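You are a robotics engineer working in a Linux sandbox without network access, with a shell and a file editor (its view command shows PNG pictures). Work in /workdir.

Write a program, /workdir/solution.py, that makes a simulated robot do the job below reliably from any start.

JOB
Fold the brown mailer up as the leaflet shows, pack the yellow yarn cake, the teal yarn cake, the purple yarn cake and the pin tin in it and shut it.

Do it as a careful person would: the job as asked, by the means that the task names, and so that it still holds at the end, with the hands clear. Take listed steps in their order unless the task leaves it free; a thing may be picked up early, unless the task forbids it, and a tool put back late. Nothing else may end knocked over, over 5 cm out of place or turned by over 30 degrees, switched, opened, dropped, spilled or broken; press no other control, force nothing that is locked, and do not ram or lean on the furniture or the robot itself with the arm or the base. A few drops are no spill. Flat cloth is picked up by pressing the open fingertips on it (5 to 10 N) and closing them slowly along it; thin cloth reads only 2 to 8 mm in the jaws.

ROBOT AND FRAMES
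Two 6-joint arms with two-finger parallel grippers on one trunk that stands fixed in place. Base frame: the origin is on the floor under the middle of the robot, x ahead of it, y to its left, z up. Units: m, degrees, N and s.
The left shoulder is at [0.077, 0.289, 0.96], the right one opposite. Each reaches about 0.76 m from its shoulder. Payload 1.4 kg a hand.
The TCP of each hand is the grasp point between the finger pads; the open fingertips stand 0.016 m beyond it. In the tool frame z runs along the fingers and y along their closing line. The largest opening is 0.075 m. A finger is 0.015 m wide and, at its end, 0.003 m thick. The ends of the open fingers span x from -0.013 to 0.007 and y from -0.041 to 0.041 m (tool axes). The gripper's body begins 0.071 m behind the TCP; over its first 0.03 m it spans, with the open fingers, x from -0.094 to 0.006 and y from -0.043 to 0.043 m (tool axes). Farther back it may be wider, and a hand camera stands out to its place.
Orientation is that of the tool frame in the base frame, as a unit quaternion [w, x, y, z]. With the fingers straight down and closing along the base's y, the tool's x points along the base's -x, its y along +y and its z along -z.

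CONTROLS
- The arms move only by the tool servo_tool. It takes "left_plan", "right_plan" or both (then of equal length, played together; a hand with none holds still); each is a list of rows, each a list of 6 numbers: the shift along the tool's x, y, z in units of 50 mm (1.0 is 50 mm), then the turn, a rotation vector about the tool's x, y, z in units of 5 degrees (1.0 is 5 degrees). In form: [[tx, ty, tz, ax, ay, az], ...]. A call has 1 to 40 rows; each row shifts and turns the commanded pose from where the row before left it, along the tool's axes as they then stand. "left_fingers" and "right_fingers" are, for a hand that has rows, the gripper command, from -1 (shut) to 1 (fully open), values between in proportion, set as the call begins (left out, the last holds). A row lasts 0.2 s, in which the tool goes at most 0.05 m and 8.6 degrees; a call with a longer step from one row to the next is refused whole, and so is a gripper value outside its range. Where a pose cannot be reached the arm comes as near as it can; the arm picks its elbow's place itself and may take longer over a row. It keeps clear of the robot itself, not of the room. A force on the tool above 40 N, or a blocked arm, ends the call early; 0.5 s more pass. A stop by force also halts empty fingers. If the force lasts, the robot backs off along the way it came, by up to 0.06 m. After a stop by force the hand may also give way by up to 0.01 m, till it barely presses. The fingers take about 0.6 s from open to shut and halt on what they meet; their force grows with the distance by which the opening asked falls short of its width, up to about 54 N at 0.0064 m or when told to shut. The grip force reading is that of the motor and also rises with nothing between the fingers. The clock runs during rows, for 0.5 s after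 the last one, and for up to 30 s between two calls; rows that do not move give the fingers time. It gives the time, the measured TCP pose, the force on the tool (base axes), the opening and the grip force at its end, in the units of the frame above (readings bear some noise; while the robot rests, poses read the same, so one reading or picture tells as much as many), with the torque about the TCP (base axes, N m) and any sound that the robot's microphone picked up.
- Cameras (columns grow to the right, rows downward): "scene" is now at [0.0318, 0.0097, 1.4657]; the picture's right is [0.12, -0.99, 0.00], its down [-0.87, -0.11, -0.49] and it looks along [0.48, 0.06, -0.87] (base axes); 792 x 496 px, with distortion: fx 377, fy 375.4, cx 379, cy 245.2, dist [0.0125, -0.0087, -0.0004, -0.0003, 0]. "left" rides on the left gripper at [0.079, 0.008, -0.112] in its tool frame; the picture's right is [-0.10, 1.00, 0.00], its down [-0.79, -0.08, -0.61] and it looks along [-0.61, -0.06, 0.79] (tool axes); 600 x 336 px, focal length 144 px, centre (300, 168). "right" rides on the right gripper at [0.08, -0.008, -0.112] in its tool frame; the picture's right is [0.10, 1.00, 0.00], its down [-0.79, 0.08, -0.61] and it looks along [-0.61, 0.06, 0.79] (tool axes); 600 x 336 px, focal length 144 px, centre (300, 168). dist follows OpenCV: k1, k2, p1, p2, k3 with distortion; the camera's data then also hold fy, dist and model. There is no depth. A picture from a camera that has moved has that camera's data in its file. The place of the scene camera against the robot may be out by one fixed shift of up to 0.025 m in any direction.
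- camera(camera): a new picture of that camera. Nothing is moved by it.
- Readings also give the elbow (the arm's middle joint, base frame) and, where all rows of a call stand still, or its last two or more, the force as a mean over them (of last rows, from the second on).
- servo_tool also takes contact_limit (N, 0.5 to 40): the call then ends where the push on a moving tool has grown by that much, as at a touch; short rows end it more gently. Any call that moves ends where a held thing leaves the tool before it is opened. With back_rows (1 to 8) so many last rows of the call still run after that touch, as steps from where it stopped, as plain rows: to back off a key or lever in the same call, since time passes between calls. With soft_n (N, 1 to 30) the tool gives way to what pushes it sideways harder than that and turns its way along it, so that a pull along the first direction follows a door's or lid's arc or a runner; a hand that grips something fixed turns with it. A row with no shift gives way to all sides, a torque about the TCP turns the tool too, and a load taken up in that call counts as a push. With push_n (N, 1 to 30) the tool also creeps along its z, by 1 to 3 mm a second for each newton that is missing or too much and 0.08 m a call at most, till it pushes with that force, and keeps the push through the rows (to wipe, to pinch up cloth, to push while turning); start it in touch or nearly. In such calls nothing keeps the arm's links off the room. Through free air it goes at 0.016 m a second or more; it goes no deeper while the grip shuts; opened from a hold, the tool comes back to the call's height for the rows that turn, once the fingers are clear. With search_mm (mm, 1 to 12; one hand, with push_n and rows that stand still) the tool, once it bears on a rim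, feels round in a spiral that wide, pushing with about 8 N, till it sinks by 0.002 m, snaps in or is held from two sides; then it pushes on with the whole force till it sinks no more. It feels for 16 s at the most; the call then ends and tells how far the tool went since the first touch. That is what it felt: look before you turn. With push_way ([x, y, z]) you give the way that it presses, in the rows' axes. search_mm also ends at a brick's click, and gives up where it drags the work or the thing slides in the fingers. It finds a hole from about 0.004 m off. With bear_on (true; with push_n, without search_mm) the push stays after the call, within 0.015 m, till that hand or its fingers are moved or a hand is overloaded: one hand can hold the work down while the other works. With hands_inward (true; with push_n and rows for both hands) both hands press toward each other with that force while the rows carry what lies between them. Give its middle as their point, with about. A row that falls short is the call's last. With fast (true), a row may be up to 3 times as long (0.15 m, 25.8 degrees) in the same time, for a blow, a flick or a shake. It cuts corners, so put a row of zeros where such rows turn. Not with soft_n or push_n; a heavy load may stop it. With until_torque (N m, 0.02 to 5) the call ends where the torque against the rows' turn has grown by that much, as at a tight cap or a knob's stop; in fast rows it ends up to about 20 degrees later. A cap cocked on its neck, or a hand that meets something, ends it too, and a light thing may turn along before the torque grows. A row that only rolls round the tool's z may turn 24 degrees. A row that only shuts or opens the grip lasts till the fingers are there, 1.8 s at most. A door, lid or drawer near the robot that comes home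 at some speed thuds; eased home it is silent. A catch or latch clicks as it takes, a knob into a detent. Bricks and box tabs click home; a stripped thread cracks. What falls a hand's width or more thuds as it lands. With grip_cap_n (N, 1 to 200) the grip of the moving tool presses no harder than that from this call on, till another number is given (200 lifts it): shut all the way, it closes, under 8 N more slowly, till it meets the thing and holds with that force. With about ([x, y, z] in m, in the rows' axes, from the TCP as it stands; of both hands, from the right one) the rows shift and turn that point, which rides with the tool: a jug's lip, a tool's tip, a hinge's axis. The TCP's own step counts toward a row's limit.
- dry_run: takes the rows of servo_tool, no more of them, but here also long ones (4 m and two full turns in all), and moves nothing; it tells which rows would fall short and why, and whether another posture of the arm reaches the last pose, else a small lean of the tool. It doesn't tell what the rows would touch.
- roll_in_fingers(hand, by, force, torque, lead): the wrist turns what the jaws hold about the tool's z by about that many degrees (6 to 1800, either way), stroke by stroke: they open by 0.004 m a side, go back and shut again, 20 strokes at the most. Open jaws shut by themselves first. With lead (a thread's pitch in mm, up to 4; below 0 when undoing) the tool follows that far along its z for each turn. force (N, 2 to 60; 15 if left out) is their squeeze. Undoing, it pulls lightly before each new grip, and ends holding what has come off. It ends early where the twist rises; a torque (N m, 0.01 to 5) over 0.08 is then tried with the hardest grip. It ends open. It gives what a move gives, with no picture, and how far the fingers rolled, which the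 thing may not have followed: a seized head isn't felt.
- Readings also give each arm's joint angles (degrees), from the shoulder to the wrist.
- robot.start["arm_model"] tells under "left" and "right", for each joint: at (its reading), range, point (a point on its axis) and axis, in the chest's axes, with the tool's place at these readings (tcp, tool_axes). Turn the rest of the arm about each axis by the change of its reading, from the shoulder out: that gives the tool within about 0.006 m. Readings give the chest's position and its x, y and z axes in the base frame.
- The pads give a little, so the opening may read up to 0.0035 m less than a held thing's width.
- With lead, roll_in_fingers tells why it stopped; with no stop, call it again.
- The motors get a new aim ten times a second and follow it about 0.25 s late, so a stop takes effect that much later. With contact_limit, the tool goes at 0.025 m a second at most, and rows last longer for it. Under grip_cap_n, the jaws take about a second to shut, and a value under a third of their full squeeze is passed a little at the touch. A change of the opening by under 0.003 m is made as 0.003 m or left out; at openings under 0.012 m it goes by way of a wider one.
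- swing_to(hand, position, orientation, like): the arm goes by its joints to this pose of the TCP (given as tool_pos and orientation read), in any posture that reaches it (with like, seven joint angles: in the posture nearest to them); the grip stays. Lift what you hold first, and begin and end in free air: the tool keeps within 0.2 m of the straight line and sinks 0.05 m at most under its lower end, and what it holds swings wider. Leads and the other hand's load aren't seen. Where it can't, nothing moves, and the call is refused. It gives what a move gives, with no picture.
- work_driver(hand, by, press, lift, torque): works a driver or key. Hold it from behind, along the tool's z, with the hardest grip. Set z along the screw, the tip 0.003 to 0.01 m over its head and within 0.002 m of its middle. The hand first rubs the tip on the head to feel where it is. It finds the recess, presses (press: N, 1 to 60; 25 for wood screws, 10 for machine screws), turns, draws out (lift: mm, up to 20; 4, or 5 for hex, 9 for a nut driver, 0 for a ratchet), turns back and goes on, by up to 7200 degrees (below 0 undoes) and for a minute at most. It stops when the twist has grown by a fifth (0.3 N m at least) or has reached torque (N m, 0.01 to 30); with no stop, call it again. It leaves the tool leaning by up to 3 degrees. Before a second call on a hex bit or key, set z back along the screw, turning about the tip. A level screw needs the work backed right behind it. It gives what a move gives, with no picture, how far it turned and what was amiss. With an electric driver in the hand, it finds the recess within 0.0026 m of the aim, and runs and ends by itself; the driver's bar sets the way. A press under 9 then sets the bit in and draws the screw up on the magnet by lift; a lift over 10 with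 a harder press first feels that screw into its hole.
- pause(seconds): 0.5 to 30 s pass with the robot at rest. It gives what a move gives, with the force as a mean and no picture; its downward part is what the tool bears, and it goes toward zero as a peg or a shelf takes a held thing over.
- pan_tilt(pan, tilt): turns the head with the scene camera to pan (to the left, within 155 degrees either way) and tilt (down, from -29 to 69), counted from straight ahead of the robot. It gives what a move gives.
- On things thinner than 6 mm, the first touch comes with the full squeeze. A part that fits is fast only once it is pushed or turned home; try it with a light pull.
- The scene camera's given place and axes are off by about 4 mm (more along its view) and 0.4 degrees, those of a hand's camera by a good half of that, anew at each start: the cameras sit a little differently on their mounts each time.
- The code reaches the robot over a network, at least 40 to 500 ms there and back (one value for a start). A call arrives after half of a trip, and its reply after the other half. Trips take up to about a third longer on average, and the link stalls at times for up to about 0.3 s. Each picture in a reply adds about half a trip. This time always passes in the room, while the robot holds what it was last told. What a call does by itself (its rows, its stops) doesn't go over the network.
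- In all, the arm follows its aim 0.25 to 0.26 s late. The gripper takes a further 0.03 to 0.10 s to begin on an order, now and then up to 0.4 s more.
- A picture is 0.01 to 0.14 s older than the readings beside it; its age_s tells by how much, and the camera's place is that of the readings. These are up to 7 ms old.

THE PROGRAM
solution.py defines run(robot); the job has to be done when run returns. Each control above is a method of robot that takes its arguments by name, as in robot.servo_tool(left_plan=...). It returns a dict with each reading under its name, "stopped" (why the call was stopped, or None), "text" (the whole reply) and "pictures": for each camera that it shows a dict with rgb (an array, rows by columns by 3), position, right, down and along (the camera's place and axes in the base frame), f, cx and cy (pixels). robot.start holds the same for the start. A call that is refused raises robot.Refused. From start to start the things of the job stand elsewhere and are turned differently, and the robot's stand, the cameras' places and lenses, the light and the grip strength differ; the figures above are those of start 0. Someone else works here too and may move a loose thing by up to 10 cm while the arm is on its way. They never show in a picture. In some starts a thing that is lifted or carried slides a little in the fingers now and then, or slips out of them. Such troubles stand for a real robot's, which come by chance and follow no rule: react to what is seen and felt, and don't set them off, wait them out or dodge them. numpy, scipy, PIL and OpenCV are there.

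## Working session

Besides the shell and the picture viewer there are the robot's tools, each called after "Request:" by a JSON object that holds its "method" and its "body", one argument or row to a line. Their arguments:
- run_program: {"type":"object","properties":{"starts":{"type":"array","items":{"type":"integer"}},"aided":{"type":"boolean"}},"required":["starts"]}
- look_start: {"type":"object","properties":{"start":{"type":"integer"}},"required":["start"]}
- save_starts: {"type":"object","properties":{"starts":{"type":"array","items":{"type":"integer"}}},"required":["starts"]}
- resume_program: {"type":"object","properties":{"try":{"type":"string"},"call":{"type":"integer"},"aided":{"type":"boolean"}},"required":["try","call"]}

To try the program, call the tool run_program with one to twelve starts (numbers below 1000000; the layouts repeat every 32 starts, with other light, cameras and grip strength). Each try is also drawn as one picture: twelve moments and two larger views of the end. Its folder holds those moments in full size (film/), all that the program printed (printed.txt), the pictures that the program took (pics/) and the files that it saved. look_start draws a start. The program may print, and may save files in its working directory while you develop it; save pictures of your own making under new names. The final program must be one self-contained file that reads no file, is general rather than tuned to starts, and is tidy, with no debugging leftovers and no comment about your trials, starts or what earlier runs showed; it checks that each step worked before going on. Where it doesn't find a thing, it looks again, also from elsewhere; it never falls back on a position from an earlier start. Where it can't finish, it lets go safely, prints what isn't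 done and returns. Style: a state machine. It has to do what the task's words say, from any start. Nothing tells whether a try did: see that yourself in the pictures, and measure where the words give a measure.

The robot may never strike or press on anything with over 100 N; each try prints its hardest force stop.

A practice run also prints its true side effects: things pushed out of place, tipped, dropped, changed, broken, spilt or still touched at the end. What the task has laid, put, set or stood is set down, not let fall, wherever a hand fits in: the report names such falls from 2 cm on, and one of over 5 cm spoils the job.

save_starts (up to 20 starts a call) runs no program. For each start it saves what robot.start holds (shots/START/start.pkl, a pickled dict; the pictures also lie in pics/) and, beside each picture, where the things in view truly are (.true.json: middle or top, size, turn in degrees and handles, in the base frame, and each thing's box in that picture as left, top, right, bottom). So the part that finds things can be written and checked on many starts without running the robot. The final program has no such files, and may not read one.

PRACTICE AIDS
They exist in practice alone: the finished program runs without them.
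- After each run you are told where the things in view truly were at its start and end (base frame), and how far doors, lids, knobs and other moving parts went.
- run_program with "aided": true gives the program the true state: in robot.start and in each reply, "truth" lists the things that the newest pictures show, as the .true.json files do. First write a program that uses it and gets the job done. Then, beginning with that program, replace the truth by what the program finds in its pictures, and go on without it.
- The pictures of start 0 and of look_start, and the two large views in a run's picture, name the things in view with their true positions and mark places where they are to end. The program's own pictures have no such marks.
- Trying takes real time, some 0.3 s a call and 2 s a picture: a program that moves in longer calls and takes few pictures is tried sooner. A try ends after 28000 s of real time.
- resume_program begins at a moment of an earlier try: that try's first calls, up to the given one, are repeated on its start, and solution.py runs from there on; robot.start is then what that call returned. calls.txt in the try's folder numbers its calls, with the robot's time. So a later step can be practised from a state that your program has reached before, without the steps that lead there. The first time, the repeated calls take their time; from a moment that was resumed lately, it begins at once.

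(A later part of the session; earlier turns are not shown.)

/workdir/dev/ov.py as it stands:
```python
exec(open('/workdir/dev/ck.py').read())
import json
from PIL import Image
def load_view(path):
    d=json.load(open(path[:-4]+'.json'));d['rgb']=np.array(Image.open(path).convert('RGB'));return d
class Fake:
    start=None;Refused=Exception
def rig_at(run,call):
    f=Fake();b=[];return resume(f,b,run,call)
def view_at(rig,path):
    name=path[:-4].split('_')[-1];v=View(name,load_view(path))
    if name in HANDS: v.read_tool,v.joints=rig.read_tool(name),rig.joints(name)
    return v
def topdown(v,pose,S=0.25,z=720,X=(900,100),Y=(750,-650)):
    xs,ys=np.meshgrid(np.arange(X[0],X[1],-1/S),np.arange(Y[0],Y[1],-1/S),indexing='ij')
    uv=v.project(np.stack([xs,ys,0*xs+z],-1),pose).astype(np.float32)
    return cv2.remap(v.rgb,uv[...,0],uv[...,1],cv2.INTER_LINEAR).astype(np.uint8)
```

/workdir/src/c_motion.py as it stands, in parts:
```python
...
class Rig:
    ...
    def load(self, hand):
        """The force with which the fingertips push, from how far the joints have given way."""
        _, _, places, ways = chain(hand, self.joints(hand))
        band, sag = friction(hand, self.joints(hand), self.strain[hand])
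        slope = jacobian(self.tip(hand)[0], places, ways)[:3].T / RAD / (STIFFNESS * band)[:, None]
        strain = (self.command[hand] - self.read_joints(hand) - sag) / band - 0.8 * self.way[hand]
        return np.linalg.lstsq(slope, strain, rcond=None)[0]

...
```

View /workdir/dev/m.png

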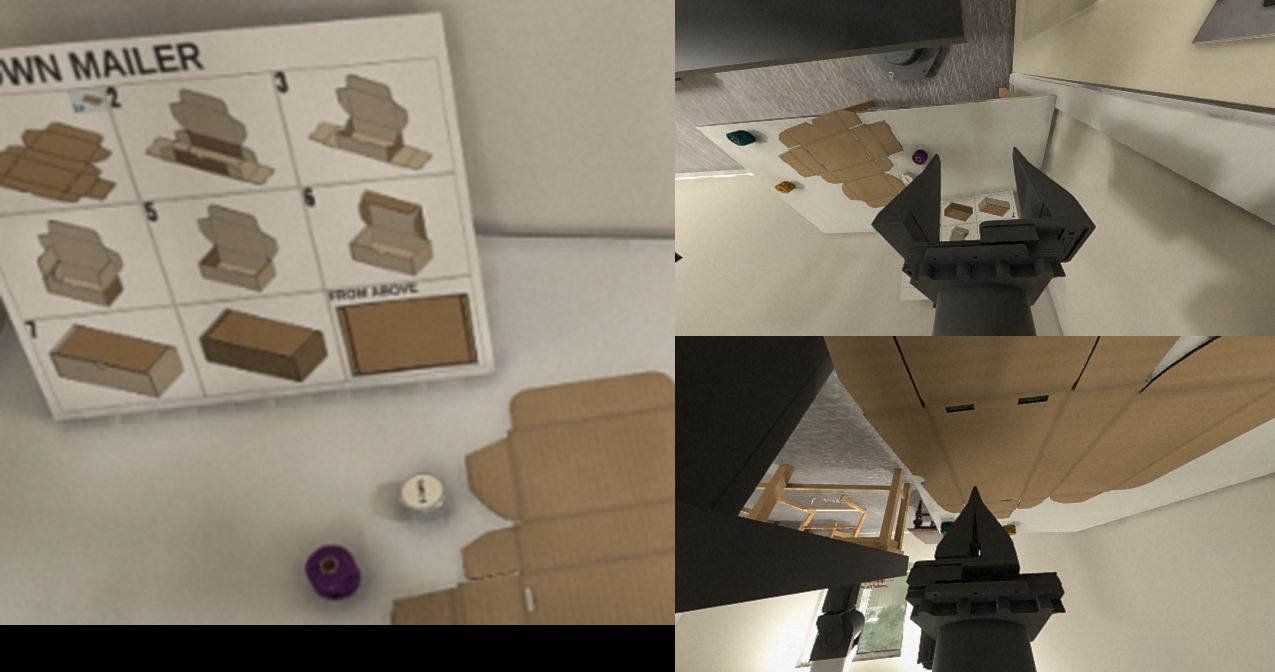

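```bash
cd /workdir; cat > /tmp/a.py <<'E'
exec(open('/workdir/dev/ov.py').read())
def truth(p):
    d=json.load(open(p[:-4]+'.true.json'));return d['things'] if isinstance(d,dict) else d
rows=[]
for name,cnt in(('pin tin',20),('yellow',10),('teal',10),('purple',10)):
  ims=[]
  for n in range(32):
    p=f'/workdir/shots/{n}/pics/000_scene.png'
    for x in truth(p):
        if x['name'].startswith(name) and 'box' in x:
            l,t,r,b=x['box'];cx,cy=(l+r)//2,(t+b)//2
            im=Image.open(p).convert('RGB').crop((cx-24,cy-24,cx+24,cy+24)).resize((120,120),Image.BICUBIC);ims.append(np.array(im))
  ims=ims[:cnt];ims+=[0*ims[0]]*(cnt-len(ims))
  rows+=[np.hstack(ims[i:i+10]) for i in range(0,cnt,10)]
Image.fromarray(np.vstack(rows)).save('/workdir/dev/m.png')
E
python3 /tmp/a.py
```

```text
(no output)
```

View /workdir/dev/m.png

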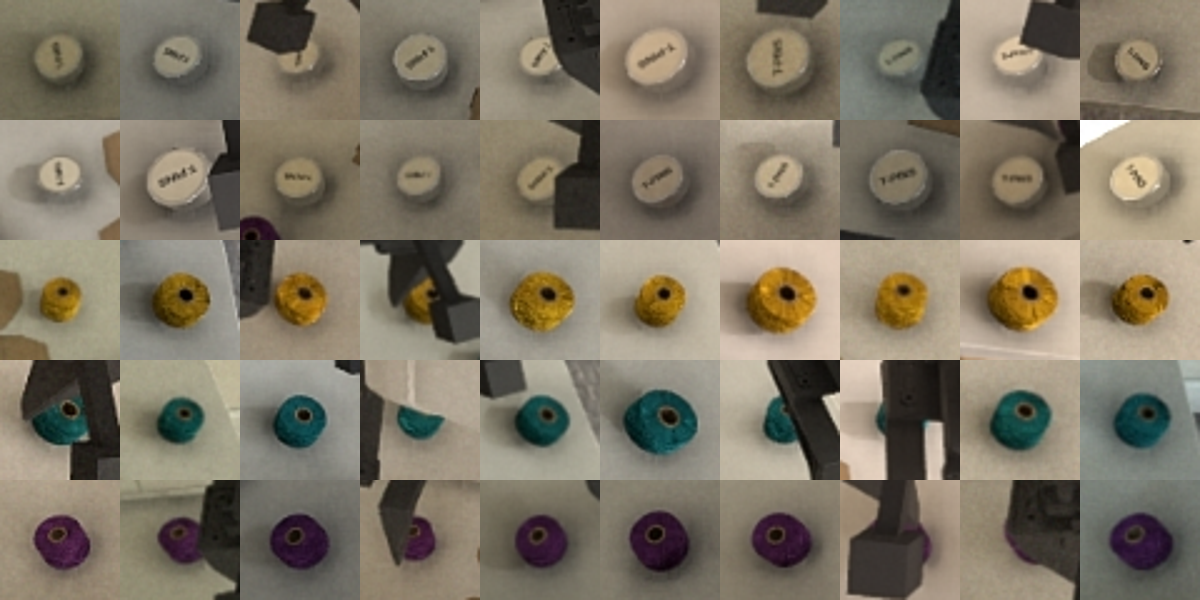

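```bash
cd /workdir; ls; wc -l src/* dev/*.py; cat solution.py; ls runs | tail -5
```

```text
dev
pics
runs
shots
solution.py
src
start0
  174 src/a_base.py
  241 src/b_vision.py
  179 src/c_motion.py
   93 src/d_hands.py
   45 src/e_table.py
  250 src/f_fold.py
   37 src/g_pack.py
  117 src/h_lid.py
   88 dev/ck.py
  109 dev/dv.py
   15 dev/geo.py
    9 dev/k0.py
   15 dev/k1.py
   15 dev/k2.py
  108 dev/lib.py
  141 dev/model.py
   22 dev/mont.py
   17 dev/ov.py
   18 dev/rect.py
   15 dev/t1.py
   23 dev/t2.py
   21 dev/t3.py
   40 dev/t4.py
   14 dev/t5.py
   43 dev/t6.py
   12 dev/t7.py
 1861 total
exec(open('/workdir/dev/dv.py').read())
@dev
def run(robot,box):
    rig=resume(robot,box,84,514);relocate(rig)
    h='left'
    g=tuck_pinch(h,0,0)[:2]
    rig.move({h:rig.tip(h)},least=3);work(rig,h,g,20,least=3);rig.settle([h],1,3);work(rig,h,g,0,hold=5)
    crease_tuck(rig,'left')
    roll_tuck(rig,'left')
    let_go(rig,'right');A(rig,'','right');park(rig,'right')
    lower_lid(rig,'left')
    press_lid(rig,'left');park(rig,'left');A(rig)
083_start12
084_start12
085_start12
086_start12
087_start12
```

```bash
cd /workdir; cat src/a_base.py src/b_vision.py
```

```text
"""Fold the brown mailer as its leaflet shows, pack three yarn cakes and the pin tin, shut it.

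Lengths are in millimetres and angles in degrees unless a name says otherwise.  The box frame
has its origin on the table under the middle of the mailer's floor, x towards the lid, y to the left.
"""
import re

import cv2
import numpy as np
from scipy.spatial.transform import Rotation

HANDS = ("left", "right")
SIDE = {"left": 1, "right": -1}
RAD = np.pi / 180
DOWN = np.diag([-1.0, 1.0, -1.0])


class Failure(Exception):
    """A step did not work and could not be made good."""


# ---------------------------------------------------------------- geometry

def vec(*values):
    return np.array(values, float)


def unit(v):
    return np.asarray(v, float) / np.linalg.norm(v)


def turn(rotvec):
    """Rotation matrix of a rotation vector in degrees."""
    return cv2.Rodrigues(np.asarray(rotvec, float) * RAD)[0]


def rotvec(matrix):
    return Rotation.from_matrix(matrix).as_rotvec() / RAD


def rx(angle):
    return turn((angle, 0, 0))


def ry(angle):
    return turn((0, angle, 0))


def rz(angle):
    return turn((0, 0, angle))


def wrap(angle):
    return (angle + 180) % 360 - 180


def blend(a, b, share):
    """The pose that lies this share of the way from pose a to pose b."""
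    return a[0] + (b[0] - a[0]) * share, a[1] @ turn(rotvec(a[1].T @ b[1]) * share)


# ---------------------------------------------------------------- arm kinematics

JOINT_POINTS = vec((60, 300, 960), (80, 300, 960), (80, 300, 1224), (325, 300, 1284),
                   (399, 300, 1323.5), (434.3, 300, 1284), (565.3, 300, 1240))
JOINT_ZERO = vec(0, 0, 90, 0, 90, 0)
JOINT_LOW = vec(-145, -85, 30, -84, 8, -114)
JOINT_HIGH = vec(170, 115, 172, 84, 172, 114)
JOINT_AXES = {s: vec((0, 0, -s), (0, 1, 0), (0, 1, 0), (0, 1, 0), (0, 0, s), (-s, 0, 0)) for s in (1, -1)}
LINK_WAYS = np.array([unit(JOINT_POINTS[j + 1] - JOINT_POINTS[j]) for j in (1, 2, 3)])
EXACT_ARM = np.zeros(15)
TIP = vec(0, 0, 16)  # the end of the shut fingers in the tool frame


def chain(hand, joints, errors=EXACT_ARM):
    """Tool place, tool axes, joint places and joint axes.

    errors holds the joints' offsets (6), the mount's shift and turn (6) and the links' stretch (3).
    """
    points = JOINT_POINTS.copy()
    points[2:5] += np.cumsum(LINK_WAYS * errors[12:15, None], axis=0)
    points[5:] += points[4] - JOINT_POINTS[4]
    points[:, 1] *= SIDE[hand]
    axes = JOINT_AXES[SIDE[hand]]
    angles = joints + errors[:6] - JOINT_ZERO
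    frame = turn(errors[9:12])
    shift = points[0] - frame @ points[0] + errors[6:9]
    places, ways = np.empty((6, 3)), np.empty((6, 3))
    for j in range(6):
        places[j], ways[j] = frame @ points[j] + shift, frame @ axes[j]
        frame = frame @ turn(axes[j] * angles[j])
        shift = places[j] - frame @ points[j]
    return frame @ points[6] + shift, frame @ vec((0, 0, 1), (0, 1, 0), (-1, 0, 0)), places, ways


def jacobian(point, places, ways):
    """Shift (mm) and turn (degrees) of a point on the tool for a degree of each joint."""
    return np.vstack([np.cross(ways, point - places).T * RAD, ways.T])


def solve_arm(hand, pose, seed=None, errors=EXACT_ARM):
    """Joint angles for a pose of the fingertips, and by how much they miss it (the place counts most)."""
    place, axes = pose
    if seed is None:
        bearing = np.arctan2(SIDE[hand] * place[1] - 300, place[0] - 60) / RAD
        seed = vec(-bearing, 45, 90, 45, 90, 0)
    joints, weight = seed.copy(), vec(1, 1, 1, 0.7, 0.7, 0.7)
    for _ in range(40):
        at, frame, places, ways = chain(hand, joints, errors)
        at = at + frame @ TIP
        miss = np.r_[place - at, rotvec(axes @ frame.T)] * weight
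        slope = jacobian(at, places, ways) * weight[:, None]
        pull = slope.T @ miss
        slope[:, ((joints <= JOINT_LOW) & (pull < 0)) | ((joints >= JOINT_HIGH) & (pull > 0))] = 0
        step = np.linalg.solve(slope.T @ slope + 0.002 * np.eye(6), slope.T @ miss)
        if np.abs(step).max() < 0.003:
            break
        joints = np.clip(joints + step * min(1, 20 / np.abs(step).max()), JOINT_LOW, JOINT_HIGH)
    return joints, np.linalg.norm(miss)


# ---------------------------------------------------------------- the mailer

CARD = 3.0


def build_panels():
    """Each panel of the flat blank: its parent, its crease (point and axis) and its outline."""
    def whole(half):
        return half + [(x, -y) for x, y in half[::-1]]

    table = {
        "floor": (None, (0, 0), (0, 1), whole([(-54, 98.2), (54, 98.2)])),
        "front": ("floor", (-54, 0), (0, 1),
                  whole([(-97.5, 2), (-100, 7.5), (-106.5, 10.5), (-106.5, 95), (-54, 95)])),
        "back": ("floor", (54, 0), (0, -1), whole([(54, 95), (107, 95)])),
        "lid": ("back", (107, 0), (0, -1), whole([(107, 87.2), (211.5, 87.2)])),
        "tuck": ("lid", (211.5, 0), (0, -1), whole([(211.5, 82), (238, 82), (248, 79.3), (255.3, 72), (258, 62)])),
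    }
    ear = [(57, 95), (57, 140), (61, 144), (90, 144), (102.5, 122), (105, 95)]
    tabbed = [(51.5, 158.1), (48.5, 208.5), (38, 208.5), (37, 212), (19, 212), (18, 208.5)]
    wing = [(109, 87.2), (111, 97), (120, 109), (135, 122), (155, 131), (191, 131), (205, 87.2)]
    for hand, s in SIDE.items():
        for name, parent, crease, outline in (
                ("outer", "floor", 98.2, [(-54, 98.2), (-54, 151.3), (54, 151.3), (54, 98.2)]),
                ("rim", hand + " outer", 151.3, [(-51.5, 151.3), (-51.5, 158.1), (51.5, 158.1), (51.5, 151.3)]),
                ("inner", hand + " rim", 158.1, tabbed + [(-x, y) for x, y in tabbed[::-1]]),
                ("front ear", "front", 95, [(-x, y) for x, y in ear]),
                ("back ear", "back", 95, ear),
                ("wing", "lid", 87.2, wing)):
            table[f"{hand} {name}"] = (parent, (0, s * crease), (s, 0), [(x, s * y) for x, y in outline])
    return {name: (parent, vec(*point, CARD / 2), vec(*axis, 0), vec(*outline))
            for name, (parent, point, axis, outline) in table.items()}


PANELS = build_panels()
CREASES = [name for name in PANELS if name != "floor"]


def panel_frames(angles):
    """For each panel, the turn and shift that take it from the flat blank to its folded place."""
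    frames = {"floor": (np.eye(3), np.zeros(3))}
    for name in CREASES:
        parent, point, axis, _ = PANELS[name]
        frame, shift = frames[parent]
        fold = frame @ turn(axis * angles.get(name, 0))
        frames[name] = fold, shift + frame @ point - fold @ point
    return frames


def on_panel(angles, name, x, y, z=CARD / 2):
    """Where a point of the flat blank lies in the box frame when the creases stand at these angles."""
    frame, shift = panel_frames(angles)[name]
    return frame @ vec(x, y, z) + shift


# ---------------------------------------------------------------- pictures

class View:
    """A picture with its camera's lens, and the camera's place as the robot reads it."""

    def __init__(self, name, data):
        self.name = name
        self.rgb = np.asarray(data["rgb"], np.float32)
        self.height, self.width = self.rgb.shape[:2]
        self.focal = vec(data["f"], data.get("fy", data["f"]))
        self.centre = vec(data["cx"], data["cy"])
        self.dist = np.array(data.get("dist", np.zeros(5)), float)
        left, _, right = np.linalg.svd(np.array([data["right"], data["down"], data["along"]]).T)
        self.read_pose = np.array(data["position"]) * 1000, left @ right

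    def project(self, points, pose):
        local = (points - pose[0]) @ pose[1]
        depth = np.maximum(local[..., 2], 1.0)
        x, y = local[..., 0] / depth, local[..., 1] / depth
        if self.dist.any():
            k1, k2, p1, p2, k3 = self.dist
            r2 = np.minimum(x * x + y * y, 2.5)
            gain = 1 + r2 * (k1 + r2 * (k2 + r2 * k3))
            x, y = (x * gain + 2 * p1 * x * y + p2 * (r2 + 2 * x * x),
                    y * gain + p1 * (r2 + 2 * y * y) + 2 * p2 * x * y)
        return np.stack([x, y], -1) * self.focal + self.centre

    def inside(self, pixels, margin=4):
        return np.all((pixels > margin) & (pixels < vec(self.width, self.height) - 1 - margin), axis=-1)


def sample(image, pixels):
    """The image's values at these (fractional) pixels."""
    flat = pixels.reshape(-1, 2).astype(np.float32)
    grid = np.concatenate([flat, np.zeros((256 - len(flat) % 256, 2), np.float32)]).reshape(-1, 256, 2)
    values = cv2.remap(image, grid[..., 0], grid[..., 1], cv2.INTER_LINEAR, borderMode=cv2.BORDER_REPLICATE)
    return values.reshape(-1, *image.shape[2:])[:len(flat)].reshape(*pixels.shape[:-1], *image.shape[2:])


def warmth(rgb):
    return np.log((rgb[..., 0] + 4) / (rgb[..., 2] + 4))


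def edge_samples(spacing=5.0):
    """Points along the panels' edges, in pairs (lower and upper face), with panel numbers and directions."""
    panel, points, ways = [], [], []
    for number, (_, _, _, outline) in enumerate(PANELS.values()):
        for a, b in zip(outline, np.roll(outline, -1, 0)):
            length = np.linalg.norm(b - a)
            count = round(length / spacing) if length > 7 else 0
            for i in range(count):
                for z in (0, CARD):
                    panel.append(number)
                    points.append((*(a + (b - a) * (i + 0.5) / count), z))
                    ways.append((*(b - a) / length, 0))
    return np.array(panel), np.array(points), np.array(ways)


EDGE_PANEL, EDGE_POINTS, EDGE_WAYS = edge_samples()


def folded(frames, panel, points):
    turns = np.array([frames[name][0] for name in PANELS])
    shifts = np.array([frames[name][1] for name in PANELS])
    return np.einsum("nij,nj->ni", turns[panel], points) + shifts[panel]


def clip_near(points, pose, near=10.0):
    """The part of a polygon that lies in front of the camera."""
    depth = (points - pose[0]) @ pose[1][:, 2] - near
    if depth.min() >= 0:
        return points
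    kept = []
    for a, b, da, db in zip(points, np.roll(points, -1, 0), depth, np.roll(depth, -1)):
        if da >= 0:
            kept.append(a)
        if (da >= 0) != (db >= 0):
            kept.append(a + (b - a) * da / (da - db))
    return np.array(kept)


def draw_mailer(view, pose, frames, zoom):
    mask = np.zeros((view.height * zoom, view.width * zoom), np.uint8)
    for name, (frame, shift) in frames.items():
        outline = PANELS[name][3]
        low, high = (np.c_[outline, np.full(len(outline), z)] @ frame.T + shift for z in (0, CARD))
        sides = [np.array([low[i - 1], low[i], high[i], high[i - 1]]) for i in range(len(outline))]
        for face in [low, high] + sides:
            face = clip_near(face, pose)
            if len(face):
                pixels = (view.project(face, pose) + 0.5) * zoom - 0.5
                cv2.fillPoly(mask, [np.round(pixels * 8).astype(np.int32)], 1, shift=3)
    return mask


def silhouette(view, pose, frames, zoom=3):
    """Numbers of the edge samples on the mailer's outline in this view, their pixels and outward normals."""
    mask = draw_mailer(view, pose, frames, zoom)
    points = folded(frames, EDGE_PANEL, EDGE_POINTS)
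    pixels = view.project(points, pose)
    along = view.project(folded(frames, EDGE_PANEL, EDGE_POINTS + 0.1 * EDGE_WAYS), pose) - pixels
    normals = along[:, ::-1] * (1, -1) / (np.linalg.norm(along, axis=1)[:, None] + 1e-12)

    def covered(reach):
        return sample(mask, (pixels + reach * normals + 0.5) * zoom - 0.5) > 0

    ahead, behind = (~(covered(0.8 * s) | covered(1.5 * s) | covered(3 * s)) & covered(-2 * s) for s in (1, -1))
    normals[behind] *= -1
    keep = (ahead | behind) & view.inside(pixels) & ((points - pose[0]) @ pose[1][:, 2] > 20)
    both = keep[::2] & keep[1::2]
    upper_out = np.sum((pixels[1::2] - pixels[::2]) * normals[::2], axis=1) > 0
    keep[::2] &= ~(both & upper_out)
    keep[1::2] &= ~(both & ~upper_out)
    return np.nonzero(keep)[0], pixels[keep], normals[keep]


def find_edges(view, pixels, normals, reach):
    """How far along each normal brown card gives way to a paler ground, and where it does so at all."""
    steps = np.arange(-reach - 3, reach + 3.01, 0.5)
    line = pixels[:, None] + steps[None, :, None] * normals[:, None]
    across = (normals[:, ::-1] * (-1, 1))[:, None]
    colour = sum(sample(view.rgb, line + k * across) for k in (-1, 0, 1)) / 3
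    inner = (colour[:, :-12] + colour[:, 1:-11] + colour[:, 2:-10]) / 3
    outer = (colour[:, 12:] + colour[:, 11:-1] + colour[:, 10:-2]) / 3
    steps, blue = steps[6:-6], colour[..., 2]
    likely = (warmth(inner) - warmth(outer) > 0.2) & (outer[..., 2] > 1.15 * inner[..., 2]) & (inner.sum(-1) > 60)
    rise = (blue[:, 7:-5] + blue[:, 8:-4] - blue[:, 5:-7] - blue[:, 4:-8]) / (outer[..., 2] + 1)
    score = np.where(likely, rise, 0) * np.exp(-0.5 * (steps / reach) ** 2)
    best, rows = score.argmax(1), np.arange(len(pixels))
    found = (score[rows, best] > 0.15) & (best > 0) & (best < len(steps) - 1)
    best = np.clip(best, 1, len(steps) - 2)
    a, b, c = rise[rows, best - 1], rise[rows, best], rise[rows, best + 1]
    return steps[best] + 0.5 * np.clip(0.5 * (a - c) / np.minimum(a - 2 * b + c, -1e-6), -1, 1), found


# ---------------------------------------------------------------- what the robot believes

def state_layout():
    """Where each unknown sits in the state vector, and its spread at the outset."""
    arm = [1.4] * 6 + [6] * 3 + [0.7] * 3 + [1.5] * 3
    lens = [2.2] * 3 + [0.3] * 3
    blocks = [("left", arm), ("right", arm), ("left camera", lens), ("right camera", lens),
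              ("scene camera", [13] * 3 + [0.4] * 3), ("box", [100, 100, 30]), ("table", [3]),
              ("creases", [0.01] * len(CREASES)), ("jitter", [0.5] * 3 + [0.1] * 3)]
    where, spread = {}, []
    for name, values in blocks:
        where[name] = np.arange(len(spread), len(spread) + len(values))
        spread += values
    return where, np.array(spread, float)


WHERE, SPREAD = state_layout()


class Belief:
    """A Kalman filter over the arms' and cameras' errors, the mailer's place and its creases' angles."""

    def __init__(self):
        self.state = np.zeros(len(SPREAD))
        self.state[WHERE["table"]] = 720
        self.cover = np.diag(SPREAD ** 2)

    def __getitem__(self, name):
        return self.state[WHERE[name]]

    def reset(self, index, value, spread):
        self.cover[index, :] = self.cover[:, index] = 0
        self.cover[index, index] = np.square(spread)
        self.state[index] = value

    def loosen_box(self, shift, angle):
        self.cover[WHERE["box"], WHERE["box"]] += vec(shift, shift, angle) ** 2

    def expect(self, angles, spread):
        for name, angle in angles.items():
            self.reset(WHERE["creases"][CREASES.index(name)], angle, spread)

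    def angles(self, state=None):
        return dict(zip(CREASES, (self.state if state is None else state)[WHERE["creases"]]))

    def box(self, state=None):
        state = self.state if state is None else state
        x, y, yaw = state[WHERE["box"]]
        return vec(x, y, state[WHERE["table"]][0]), rz(yaw)

    def camera(self, view, state=None):
        """The camera's true pose in the base frame."""
        state = self.state if state is None else state
        lens = state[WHERE[view.name + " camera"]]
        place, axes = view.read_pose
        if view.name in HANDS:
            read_place, read_axes = view.read_tool
            at, frame = chain(view.name, view.joints, state[WHERE[view.name]])[:2]
            place = at + frame @ (read_axes.T @ (place - read_place) + lens[:3])
            axes = frame @ turn(lens[3:]) @ read_axes.T @ axes
        else:
            place, axes = place + lens[:3], turn(lens[3:]) @ axes
        jitter = state[WHERE["jitter"]]
        return place + jitter[:3], turn(jitter[3:]) @ axes

    def camera_on_box(self, view, state=None):
        (place, axes), (origin, frame) = self.camera(view, state), self.box(state)
        return frame.T @ (place - origin), frame.T @ axes

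    def pixels(self, view, index, state):
        points = folded(panel_frames(self.angles(state)), EDGE_PANEL[index], EDGE_POINTS[index])
        return view.project(points, self.camera_on_box(view, state))

    def involved(self, view):
        names = [view.name + " camera", "box", "table", "creases", "jitter"] + [view.name] * (view.name in HANDS)
        return np.concatenate([WHERE[name] for name in names])

    def update(self, view, reaches=(12, 8, 5, 3, 2.5), noise=0.6):
        """Fit the mailer's outline in the view; gives the share of the outline that was found."""
        self.reset(WHERE["jitter"], 0, SPREAD[WHERE["jitter"]] * (1 if view.name in HANDS else 0.1))
        state, certainty = self.state.copy(), np.linalg.inv(self.cover)
        for reach in reaches:
            index, pixels, normals = silhouette(view, self.camera_on_box(view, state), panel_frames(self.angles(state)))
            if len(index) < 10:
                return 0.0
            offsets, found = find_edges(view, pixels, normals, reach)
            if found.sum() < 10:
                return 0.0
            index, targets, normals = index[found], (pixels + offsets[:, None] * normals)[found], normals[found]

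            def misses(trial):
                return np.sum((self.pixels(view, index, trial) - targets) * normals, axis=1)

            miss, slope = misses(state), np.zeros((len(index), len(state)))
            for i in self.involved(view):
                slope[:, i] = (misses(state + 0.01 * np.eye(len(state))[i]) - miss) / 0.01
            for _ in range(4):
                weight = 1 / (1 + (miss / (reach / 4)) ** 2) / max(noise, reach / 4) ** 2
                total = (slope.T * weight) @ slope + certainty
                state = state - np.linalg.solve(total, slope.T @ (weight * miss) + certainty @ (state - self.state))
                miss = misses(state)
        self.state, self.cover = state, np.linalg.inv(total)
        self.last = dict(targets=targets, miss=miss, index=index, of=len(found))
        return np.sum(np.abs(miss) < 1.2) / len(found)
```

```bash
cd /workdir; cat src/c_motion.py src/d_hands.py src/e_table.py
```

```text
# ---------------------------------------------------------------- moving the arms

FRICTION = vec(0.42, 0.22, 0.3, 0.72, 0.7, 0.77)       # how far each joint rests behind its command when idle
GEAR_LOSS = 0.15                                       # and how much farther for each degree of strain
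WEIGHT = vec(0, 36, 26, 4.3, 4.3, 0)                   # what each joint carries (N)
SAG = vec(0, 0.014, 0.055, 0.05, 0.14, 0)              # the share of it that the motors do not make up for
MOST_STRAIN, MOST_LAG = 15.0, 100.0                    # an arm that lags much more counts as blocked
BACKLASH = vec(0.2, 0.06, 0.02, 0.07, 0.1, 0.06)       # how far each link rests behind its motor
STIFFNESS = vec(80, 80, 80, 10, 10, 10) * 1000 * RAD   # N mm for a degree


def matrix_of(quaternion):
    return Rotation.from_quat(np.roll(quaternion, -1)).as_matrix()


def wrench(push=()):
    return np.r_[push, np.zeros(6)][:6]


def friction(hand, joints, strain):
    """For each joint, the dead band about its command and the sag under the arm's weight (degrees)."""
    _, frame, places, ways = chain(hand, joints)
    levers = jacobian(places[5] + 50 * frame[:, 2], places, ways)[2] / RAD
    levers[1] = 0.6 * levers[1] + 0.4 * jacobian((places[2] + places[3]) / 2, places, ways)[2, 1] / RAD
    carried = WEIGHT * levers / STIFFNESS
    return FRICTION + GEAR_LOSS * np.abs(carried + strain), SAG * carried


class Rig:
    """The robot, driven in true coordinates: it makes up for the arms' errors and their joints' friction."""

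    def __init__(self, robot):
        self.robot = robot
        self.belief = Belief()
        self.reading = robot.start
        self.clicks = 0
        self.command = {hand: self.read_joints(hand) for hand in HANDS}
        self.way = {hand: np.zeros(6) for hand in HANDS}
        self.strain = {hand: np.zeros(6) for hand in HANDS}
        self.goal = {hand: None for hand in HANDS}
        self.push = {hand: np.zeros(6) for hand in HANDS}

    def read_tool(self, hand):
        return np.array(self.reading[hand + "_tool_pos"]) * 1000, matrix_of(self.reading[hand + "_orientation"])

    def read_joints(self, hand):
        """The joint readings, sharpened with the finer reading of the tool's place."""
        joints = np.delete(np.array(self.reading[hand + "_joint angles"], float), 2)
        at, _, places, ways = chain(hand, joints)
        slope = jacobian(at, places, ways)[:3]
        return joints + slope.T @ np.linalg.solve(slope @ slope.T + 8 * np.eye(3), self.read_tool(hand)[0] - at)

    def joints(self, hand):
        return self.read_joints(hand) - BACKLASH * self.way[hand]

    def tip(self, hand):
        """The true pose of the point midway between the fingers' ends."""
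        place, axes = chain(hand, self.joints(hand), self.belief[hand])[:2]
        return place + axes @ TIP, axes

    def width(self, hand):
        return self.reading[hand + "_width"] * 1000

    def force(self, hand):
        return np.array(self.reading[hand + "_ft_force"])

    def solve(self, hand, pose, seed=None):
        return solve_arm(hand, pose, seed, self.belief[hand])

    def view(self, name):
        view = View(name, self.robot.camera(camera=name)["pictures"][name])
        if name in HANDS:
            view.read_tool, view.joints = self.read_tool(name), self.joints(name)
        return view

    def fill(self, commands):
        """The commands with further rows put in wherever a step would be too long."""
        rows = {hand: [self.command[hand]] for hand in commands}
        for targets in zip(*commands.values()):
            steps = [(chain(hand, rows[hand][-1]), chain(hand, target)) for hand, target in zip(commands, targets)]
            parts = int(np.ceil(max(max(np.linalg.norm(b[0] - a[0]) / 42, np.linalg.norm(rotvec(a[1].T @ b[1])) / 7.6, 1)
                                    for a, b in steps)))
            for hand, target in zip(commands, targets):
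                rows[hand] += list(np.linspace(rows[hand][-1], target, parts + 1)[1:])
        return rows

    def send(self, commands, openings=None, carrying=False, **options):
        """Play rows of commanded joint angles, as many for each hand; tells whether all of them were played."""
        options.update({hand + "_fingers": float(np.clip(width / 37.5 - 1, -1, 1)) for hand, width in (openings or {}).items()})
        for _ in range(12):
            rows = self.fill(commands)
            for hand in rows:
                poses = [chain(hand, joints)[:2] for joints in rows[hand][:41]]
                options[hand + "_plan"] = [np.r_[a[1].T @ (b[0] - a[0]) / 50, rotvec(a[1].T @ b[1]) / 5].tolist()
                                           for a, b in zip(poses, poses[1:])]
            self.reading = self.robot.servo_tool(**options)
            self.clicks += self.reading["text"].count("click")
            stop, played = self.reading["stopped"] or "", len(poses) - 1
            if stop or "out of reach" in self.reading["text"]:
                self.command.update({hand: self.read_joints(hand) for hand in rows})
                if carrying or "left the tool" not in stop:
                    return False
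                played = int(re.search(r"row (\d+)|$", stop)[1] or played) - 1
            else:
                self.command.update({hand: rows[hand][played] for hand in rows})
            commands = {hand: rows[hand][played + 1:] for hand in rows}
            if not any(commands.values()):
                return True
        return False

    def lead(self, hand, aims):
        """Commands under which the joints, for all their friction, follow the aims and push as asked."""
        now, way, before, rows = self.joints(hand), self.way[hand], self.strain[hand], []
        for *pose, push in aims:
            joints, miss = self.solve(hand, pose, now)
            if miss > 7:
                raise Failure(f"the {hand} hand cannot reach {np.round(pose[0])}")
            _, _, places, ways = chain(hand, joints)
            slope = jacobian(pose[0], places, ways)
            strain = slope.T @ (push / vec(RAD, RAD, RAD, 1, 1, 1)) / STIFFNESS
            strain /= max(1, np.abs(strain).max() / MOST_STRAIN, np.linalg.norm(slope[:3] @ strain) / MOST_LAG)
            way = np.clip(way + (joints - now + strain - before) / 0.2, -1, 1)
            band, sag = friction(hand, joints, strain)
            rows.append(joints + (BACKLASH + band) * way + sag + strain)
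            now, before = joints, strain
        self.way[hand], self.strain[hand] = way, before
        return rows

    def move(self, paths, openings=None, step=12.0, hold=2, least=1, **options):
        """Take the fingertips through aims (as many for each hand), at most step mm to a row.

        An aim is a place, tool axes and, if the hand is to push there, a force or a wrench.
        """
        aims = {}
        for hand, path in paths.items():
            aims[hand] = [(*(self.goal[hand] or self.tip(hand)), self.push[hand])]
            aims[hand] += [(*aim[:2], wrench(*aim[2:])) for aim in (path if isinstance(path, list) else [path])]
        rows = {hand: [] for hand in aims}
        for pairs in zip(*(zip(path, path[1:]) for path in aims.values())):
            parts = int(np.ceil(max(max(np.linalg.norm(b[0] - a[0]) / step, least,
                                        np.linalg.norm(rotvec(a[1].T @ b[1])) / min(7, step / 2.5)) for a, b in pairs)))
            for hand, (a, b) in zip(aims, pairs):
                rows[hand] += [(*blend(a, b, k), a[2] + (b[2] - a[2]) * k) for k in np.arange(1, parts + 1) / parts]
        commands = {hand: self.lead(hand, rows[hand]) for hand in aims}
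        for hand in aims:
            commands[hand] += commands[hand][-1:] * hold
            self.goal[hand], self.push[hand] = rows[hand][-1][:2], rows[hand][-1][2]
        return self.send(commands, openings, **options)

    def load(self, hand):
        """The force with which the fingertips push, from how far the joints have given way."""
        _, _, places, ways = chain(hand, self.joints(hand))
        band, sag = friction(hand, self.joints(hand), self.strain[hand])
        slope = jacobian(self.tip(hand)[0], places, ways)[:3].T / RAD / (STIFFNESS * band)[:, None]
        strain = (self.command[hand] - self.read_joints(hand) - sag) / band - 0.8 * self.way[hand]
        return np.linalg.lstsq(slope, strain, rcond=None)[0]

    def settle(self, hands, tolerance=1.0, tries=4):
        """Nudge the joints until the fingertips are on their goals."""
        for _ in range(tries):
            commands = {}
            for hand in hands:
                place, axes = self.tip(hand)
                miss = np.r_[self.goal[hand][0] - place, rotvec(self.goal[hand][1] @ axes.T)]
                if np.linalg.norm(miss[:3]) < tolerance:
                    continue
                slope = jacobian(place, *chain(hand, self.joints(hand))[2:]) * vec(1, 1, 1, .3, .3, .3)[:, None]
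                miss[3:] *= 0.3
                step = np.linalg.solve(slope.T @ slope + 0.02 * np.eye(6), slope.T @ miss)
                way = np.clip(self.way[hand] + step / 0.1, -1, 1)
                band = friction(hand, self.joints(hand), self.strain[hand])[0]
                command = self.command[hand] + step + (band + BACKLASH) * (way - self.way[hand]) * 0.9
                commands[hand], self.way[hand] = [command] * 2, way
            if not commands:
                return True
            self.send(commands)
        return False


# ---------------------------------------------------------------- handling card

UP = vec(0, 0, 1)


def stance(hand, lean=0, toward=0, heading=0):
    """Tool axes in the box frame.

    The hand leans towards the robot (toward = 0) or its own side (90).  The fingers close from left
    to right (heading = 0) or from front to back (90, their broad side turned to the other hand).
    """
    mirror = np.diag([1.0, -SIDE[hand], 1.0])
    return mirror @ rz(toward) @ ry(-lean) @ rz(heading - toward) @ mirror @ DOWN


def sided(hand, x, y, z):
    """A point or direction in the box frame, its y counted towards the hand's own side."""
    return vec(x, SIDE[hand] * y, z)


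def touching(point, normal, axes, opening=0, finger=None):
    """The pose in which a fingertip just touches a surface at this point.

    Of open fingers it is the one that lies in the direction given as finger.
    """
    x, y, _ = axes.T @ normal
    if finger is None:
        return point + normal * (6.5 * abs(x) + 3 * abs(y)), axes
    closing = axes[:, 1] * np.sign(axes[:, 1] @ finger)
    return point + normal * (6.5 * abs(x) + 1.5 * abs(y)) - closing * (opening / 2 + 1.5), axes


def placed(rig, aims):
    """Aims in the box frame, turned into the base frame."""
    origin, frame = rig.belief.box()
    return [(origin + frame @ place, frame @ axes, (wrench(*push).reshape(2, 3) @ frame.T).ravel())
            for place, axes, *push in (aims if isinstance(aims, list) else [aims])]


def work(rig, hand, aims, opening=None, **options):
    """Move one hand through aims given in the box frame."""
    return rig.move({hand: placed(rig, aims)}, None if opening is None else {hand: opening}, **options)


def spring(stiffness, angle, rest=0):
    """The torque (N mm) with which a crease resists at this angle: it yields beyond some ten degrees."""
    return stiffness * max(0, min(angle - rest, 0.42 * angle + 6))


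def above(pose, height):
    return pose[0] + UP * height, pose[1]


def hold_down(rig, hand, x, y, axes, force=18):
    """Pin the card to the table with the shut fingertips."""
    pose = touching(sided(hand, x, y, CARD), UP, axes)
    work(rig, hand, above(pose, 25), 0, step=30)
    work(rig, hand, above(pose, 1), step=8, hold=1)
    work(rig, hand, (*pose, -force * UP), least=4)
    return pose


def pry(rig, hand, crease, outward, length, axes, tilt=30):
    """Raise a flat flap a little: one finger pins the card behind its crease, the other levers its edge up.

    Tells whether the edge stayed on the finger.
    """
    hinge, span = np.cross(outward, UP), length + 14
    level, wide = -132 / span, min(75, span + 8)
    corner = UP * 6.5 * abs(axes[2, 0])
    closing = axes[:, 1] * np.sign(axes[:, 1] @ outward)

    def aim(height, angle, opening, down=0, inward=0, share=0):
        lever, behind = turn(hinge * angle), 16 if opening > span else 14
        place = crease + UP * (CARD + height) - outward * behind + lever @ (corner + closing * opening / 2)
        return place, lever @ axes, np.r_[-down * UP - inward * outward, np.cross(outward * span * share / 2, down * UP)]

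    work(rig, hand, aim(30, level, wide), wide, step=30)
    work(rig, hand, aim(6, level, wide), step=8)
    rig.settle([hand], 1, 3)
    work(rig, hand, [aim(0, level, wide, 4), aim(0, level, wide, 7)], step=3)
    press = 22 if length > 45 else 13
    work(rig, hand, aim(0, level, span, press, 2.5, 0.6), 0, least=4, hold=6, grip_cap_n=1 + 0.3 * press)
    print('  w', round(rig.width(hand)-length, 1), rig.load(hand), end=' ')
    if rig.width(hand) > length - 3:
        work(rig, hand, aim(0, level + 2, span, press, 2.5, 1), least=3, hold=0)
        work(rig, hand, aim(0, tilt, span, press, 2.5, 1), step=10, hold=6)
    held = rig.width(hand)
    print(round(held-length, 1), rig.load(hand), rig.reading[hand+'_finger_force'], end=' ')
    work(rig, hand, aim(25, tilt - 5, span), held + 4, step=10, grip_cap_n=200)
    return held > length - 8


# ---------------------------------------------------------------- making room

def upright(rig, hand, places, heading=0):
    """The most upright tool axes in which the hand reaches all these places with ease."""
    for lean in range(0, 46, 5):
        axes = rz(heading) @ ry(-lean) @ DOWN
        arms = [rig.solve(hand, (place, axes)) for place in places]
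        if all(miss < 1 and joints[2] > 45 for joints, miss in arms):
            return axes
    return None


def carry(rig, hand, source, target, height=10):
    axes = upright(rig, hand, [source + UP * 8, target + UP * 8, source + UP * 60, target + UP * 60])
    rig.move({hand: (source + UP * 70, axes)}, {hand: 72}, step=30)
    rig.move({hand: (source + UP * 9, axes)}, step=10)
    rig.move({hand: (source + UP * 9, axes)}, {hand: 0}, hold=6, grip_cap_n=6)
    width = rig.width(hand)
    rig.move({hand: [(source + UP * (9 + height), axes), (target + UP * (9 + height), axes)]}, step=20)
    rig.move({hand: (target + UP * 8, axes)}, step=5)
    rig.move({hand: (target + UP * 8, axes)}, {hand: 60}, hold=3)
    rig.move({hand: (target + UP * 70, axes)}, step=20, grip_cap_n=200)
    return width


def slide(rig, grips, target, lean=None):
    """Press both hands on the flat blank at these points of it, and take it to the target (x, y, yaw)."""
    start, table = rig.belief["box"].copy(), rig.belief["table"][0]
    poses = [start + (target - start) * share for share in np.linspace(0, 1, 5)]
    paths = {}
    for hand, grip in grips.items():
        places = [vec(x, y, table + CARD) + rz(yaw) @ vec(*grip, 0) for x, y, yaw in poses]
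        axes = upright(rig, hand, places) if lean is None else rz(start[2]) @ stance(hand, lean, 90, 90)
        paths[hand] = [touching(place, UP, axes) for place in places]
    press, drag = -7 * UP, dict.fromkeys(HANDS, 5.0)
    rig.move({hand: above(paths[hand][0], 70) for hand in HANDS}, dict.fromkeys(HANDS, 0), step=30)
    rig.move({hand: [above(paths[hand][0], 1), (*paths[hand][0], press)] for hand in HANDS}, step=10, least=3, hold=0)
    for i in range(1, len(poses)):
        ways = {hand: unit(paths[hand][i][0] - paths[hand][i - 1][0]) for hand in HANDS}
        rig.move({hand: (*paths[hand][i], press + drag[hand] * ways[hand]) for hand in HANDS}, step=10, least=2, hold=0)
        for hand in HANDS:
            drag[hand] = np.clip(drag[hand] + (rig.goal[hand][0] - rig.tip(hand)[0]) @ ways[hand] / 8, 1, 12)
    rig.move({hand: [rig.tip(hand), above(rig.tip(hand), 70)] for hand in HANDS}, step=20, least=2, hold=0)
```

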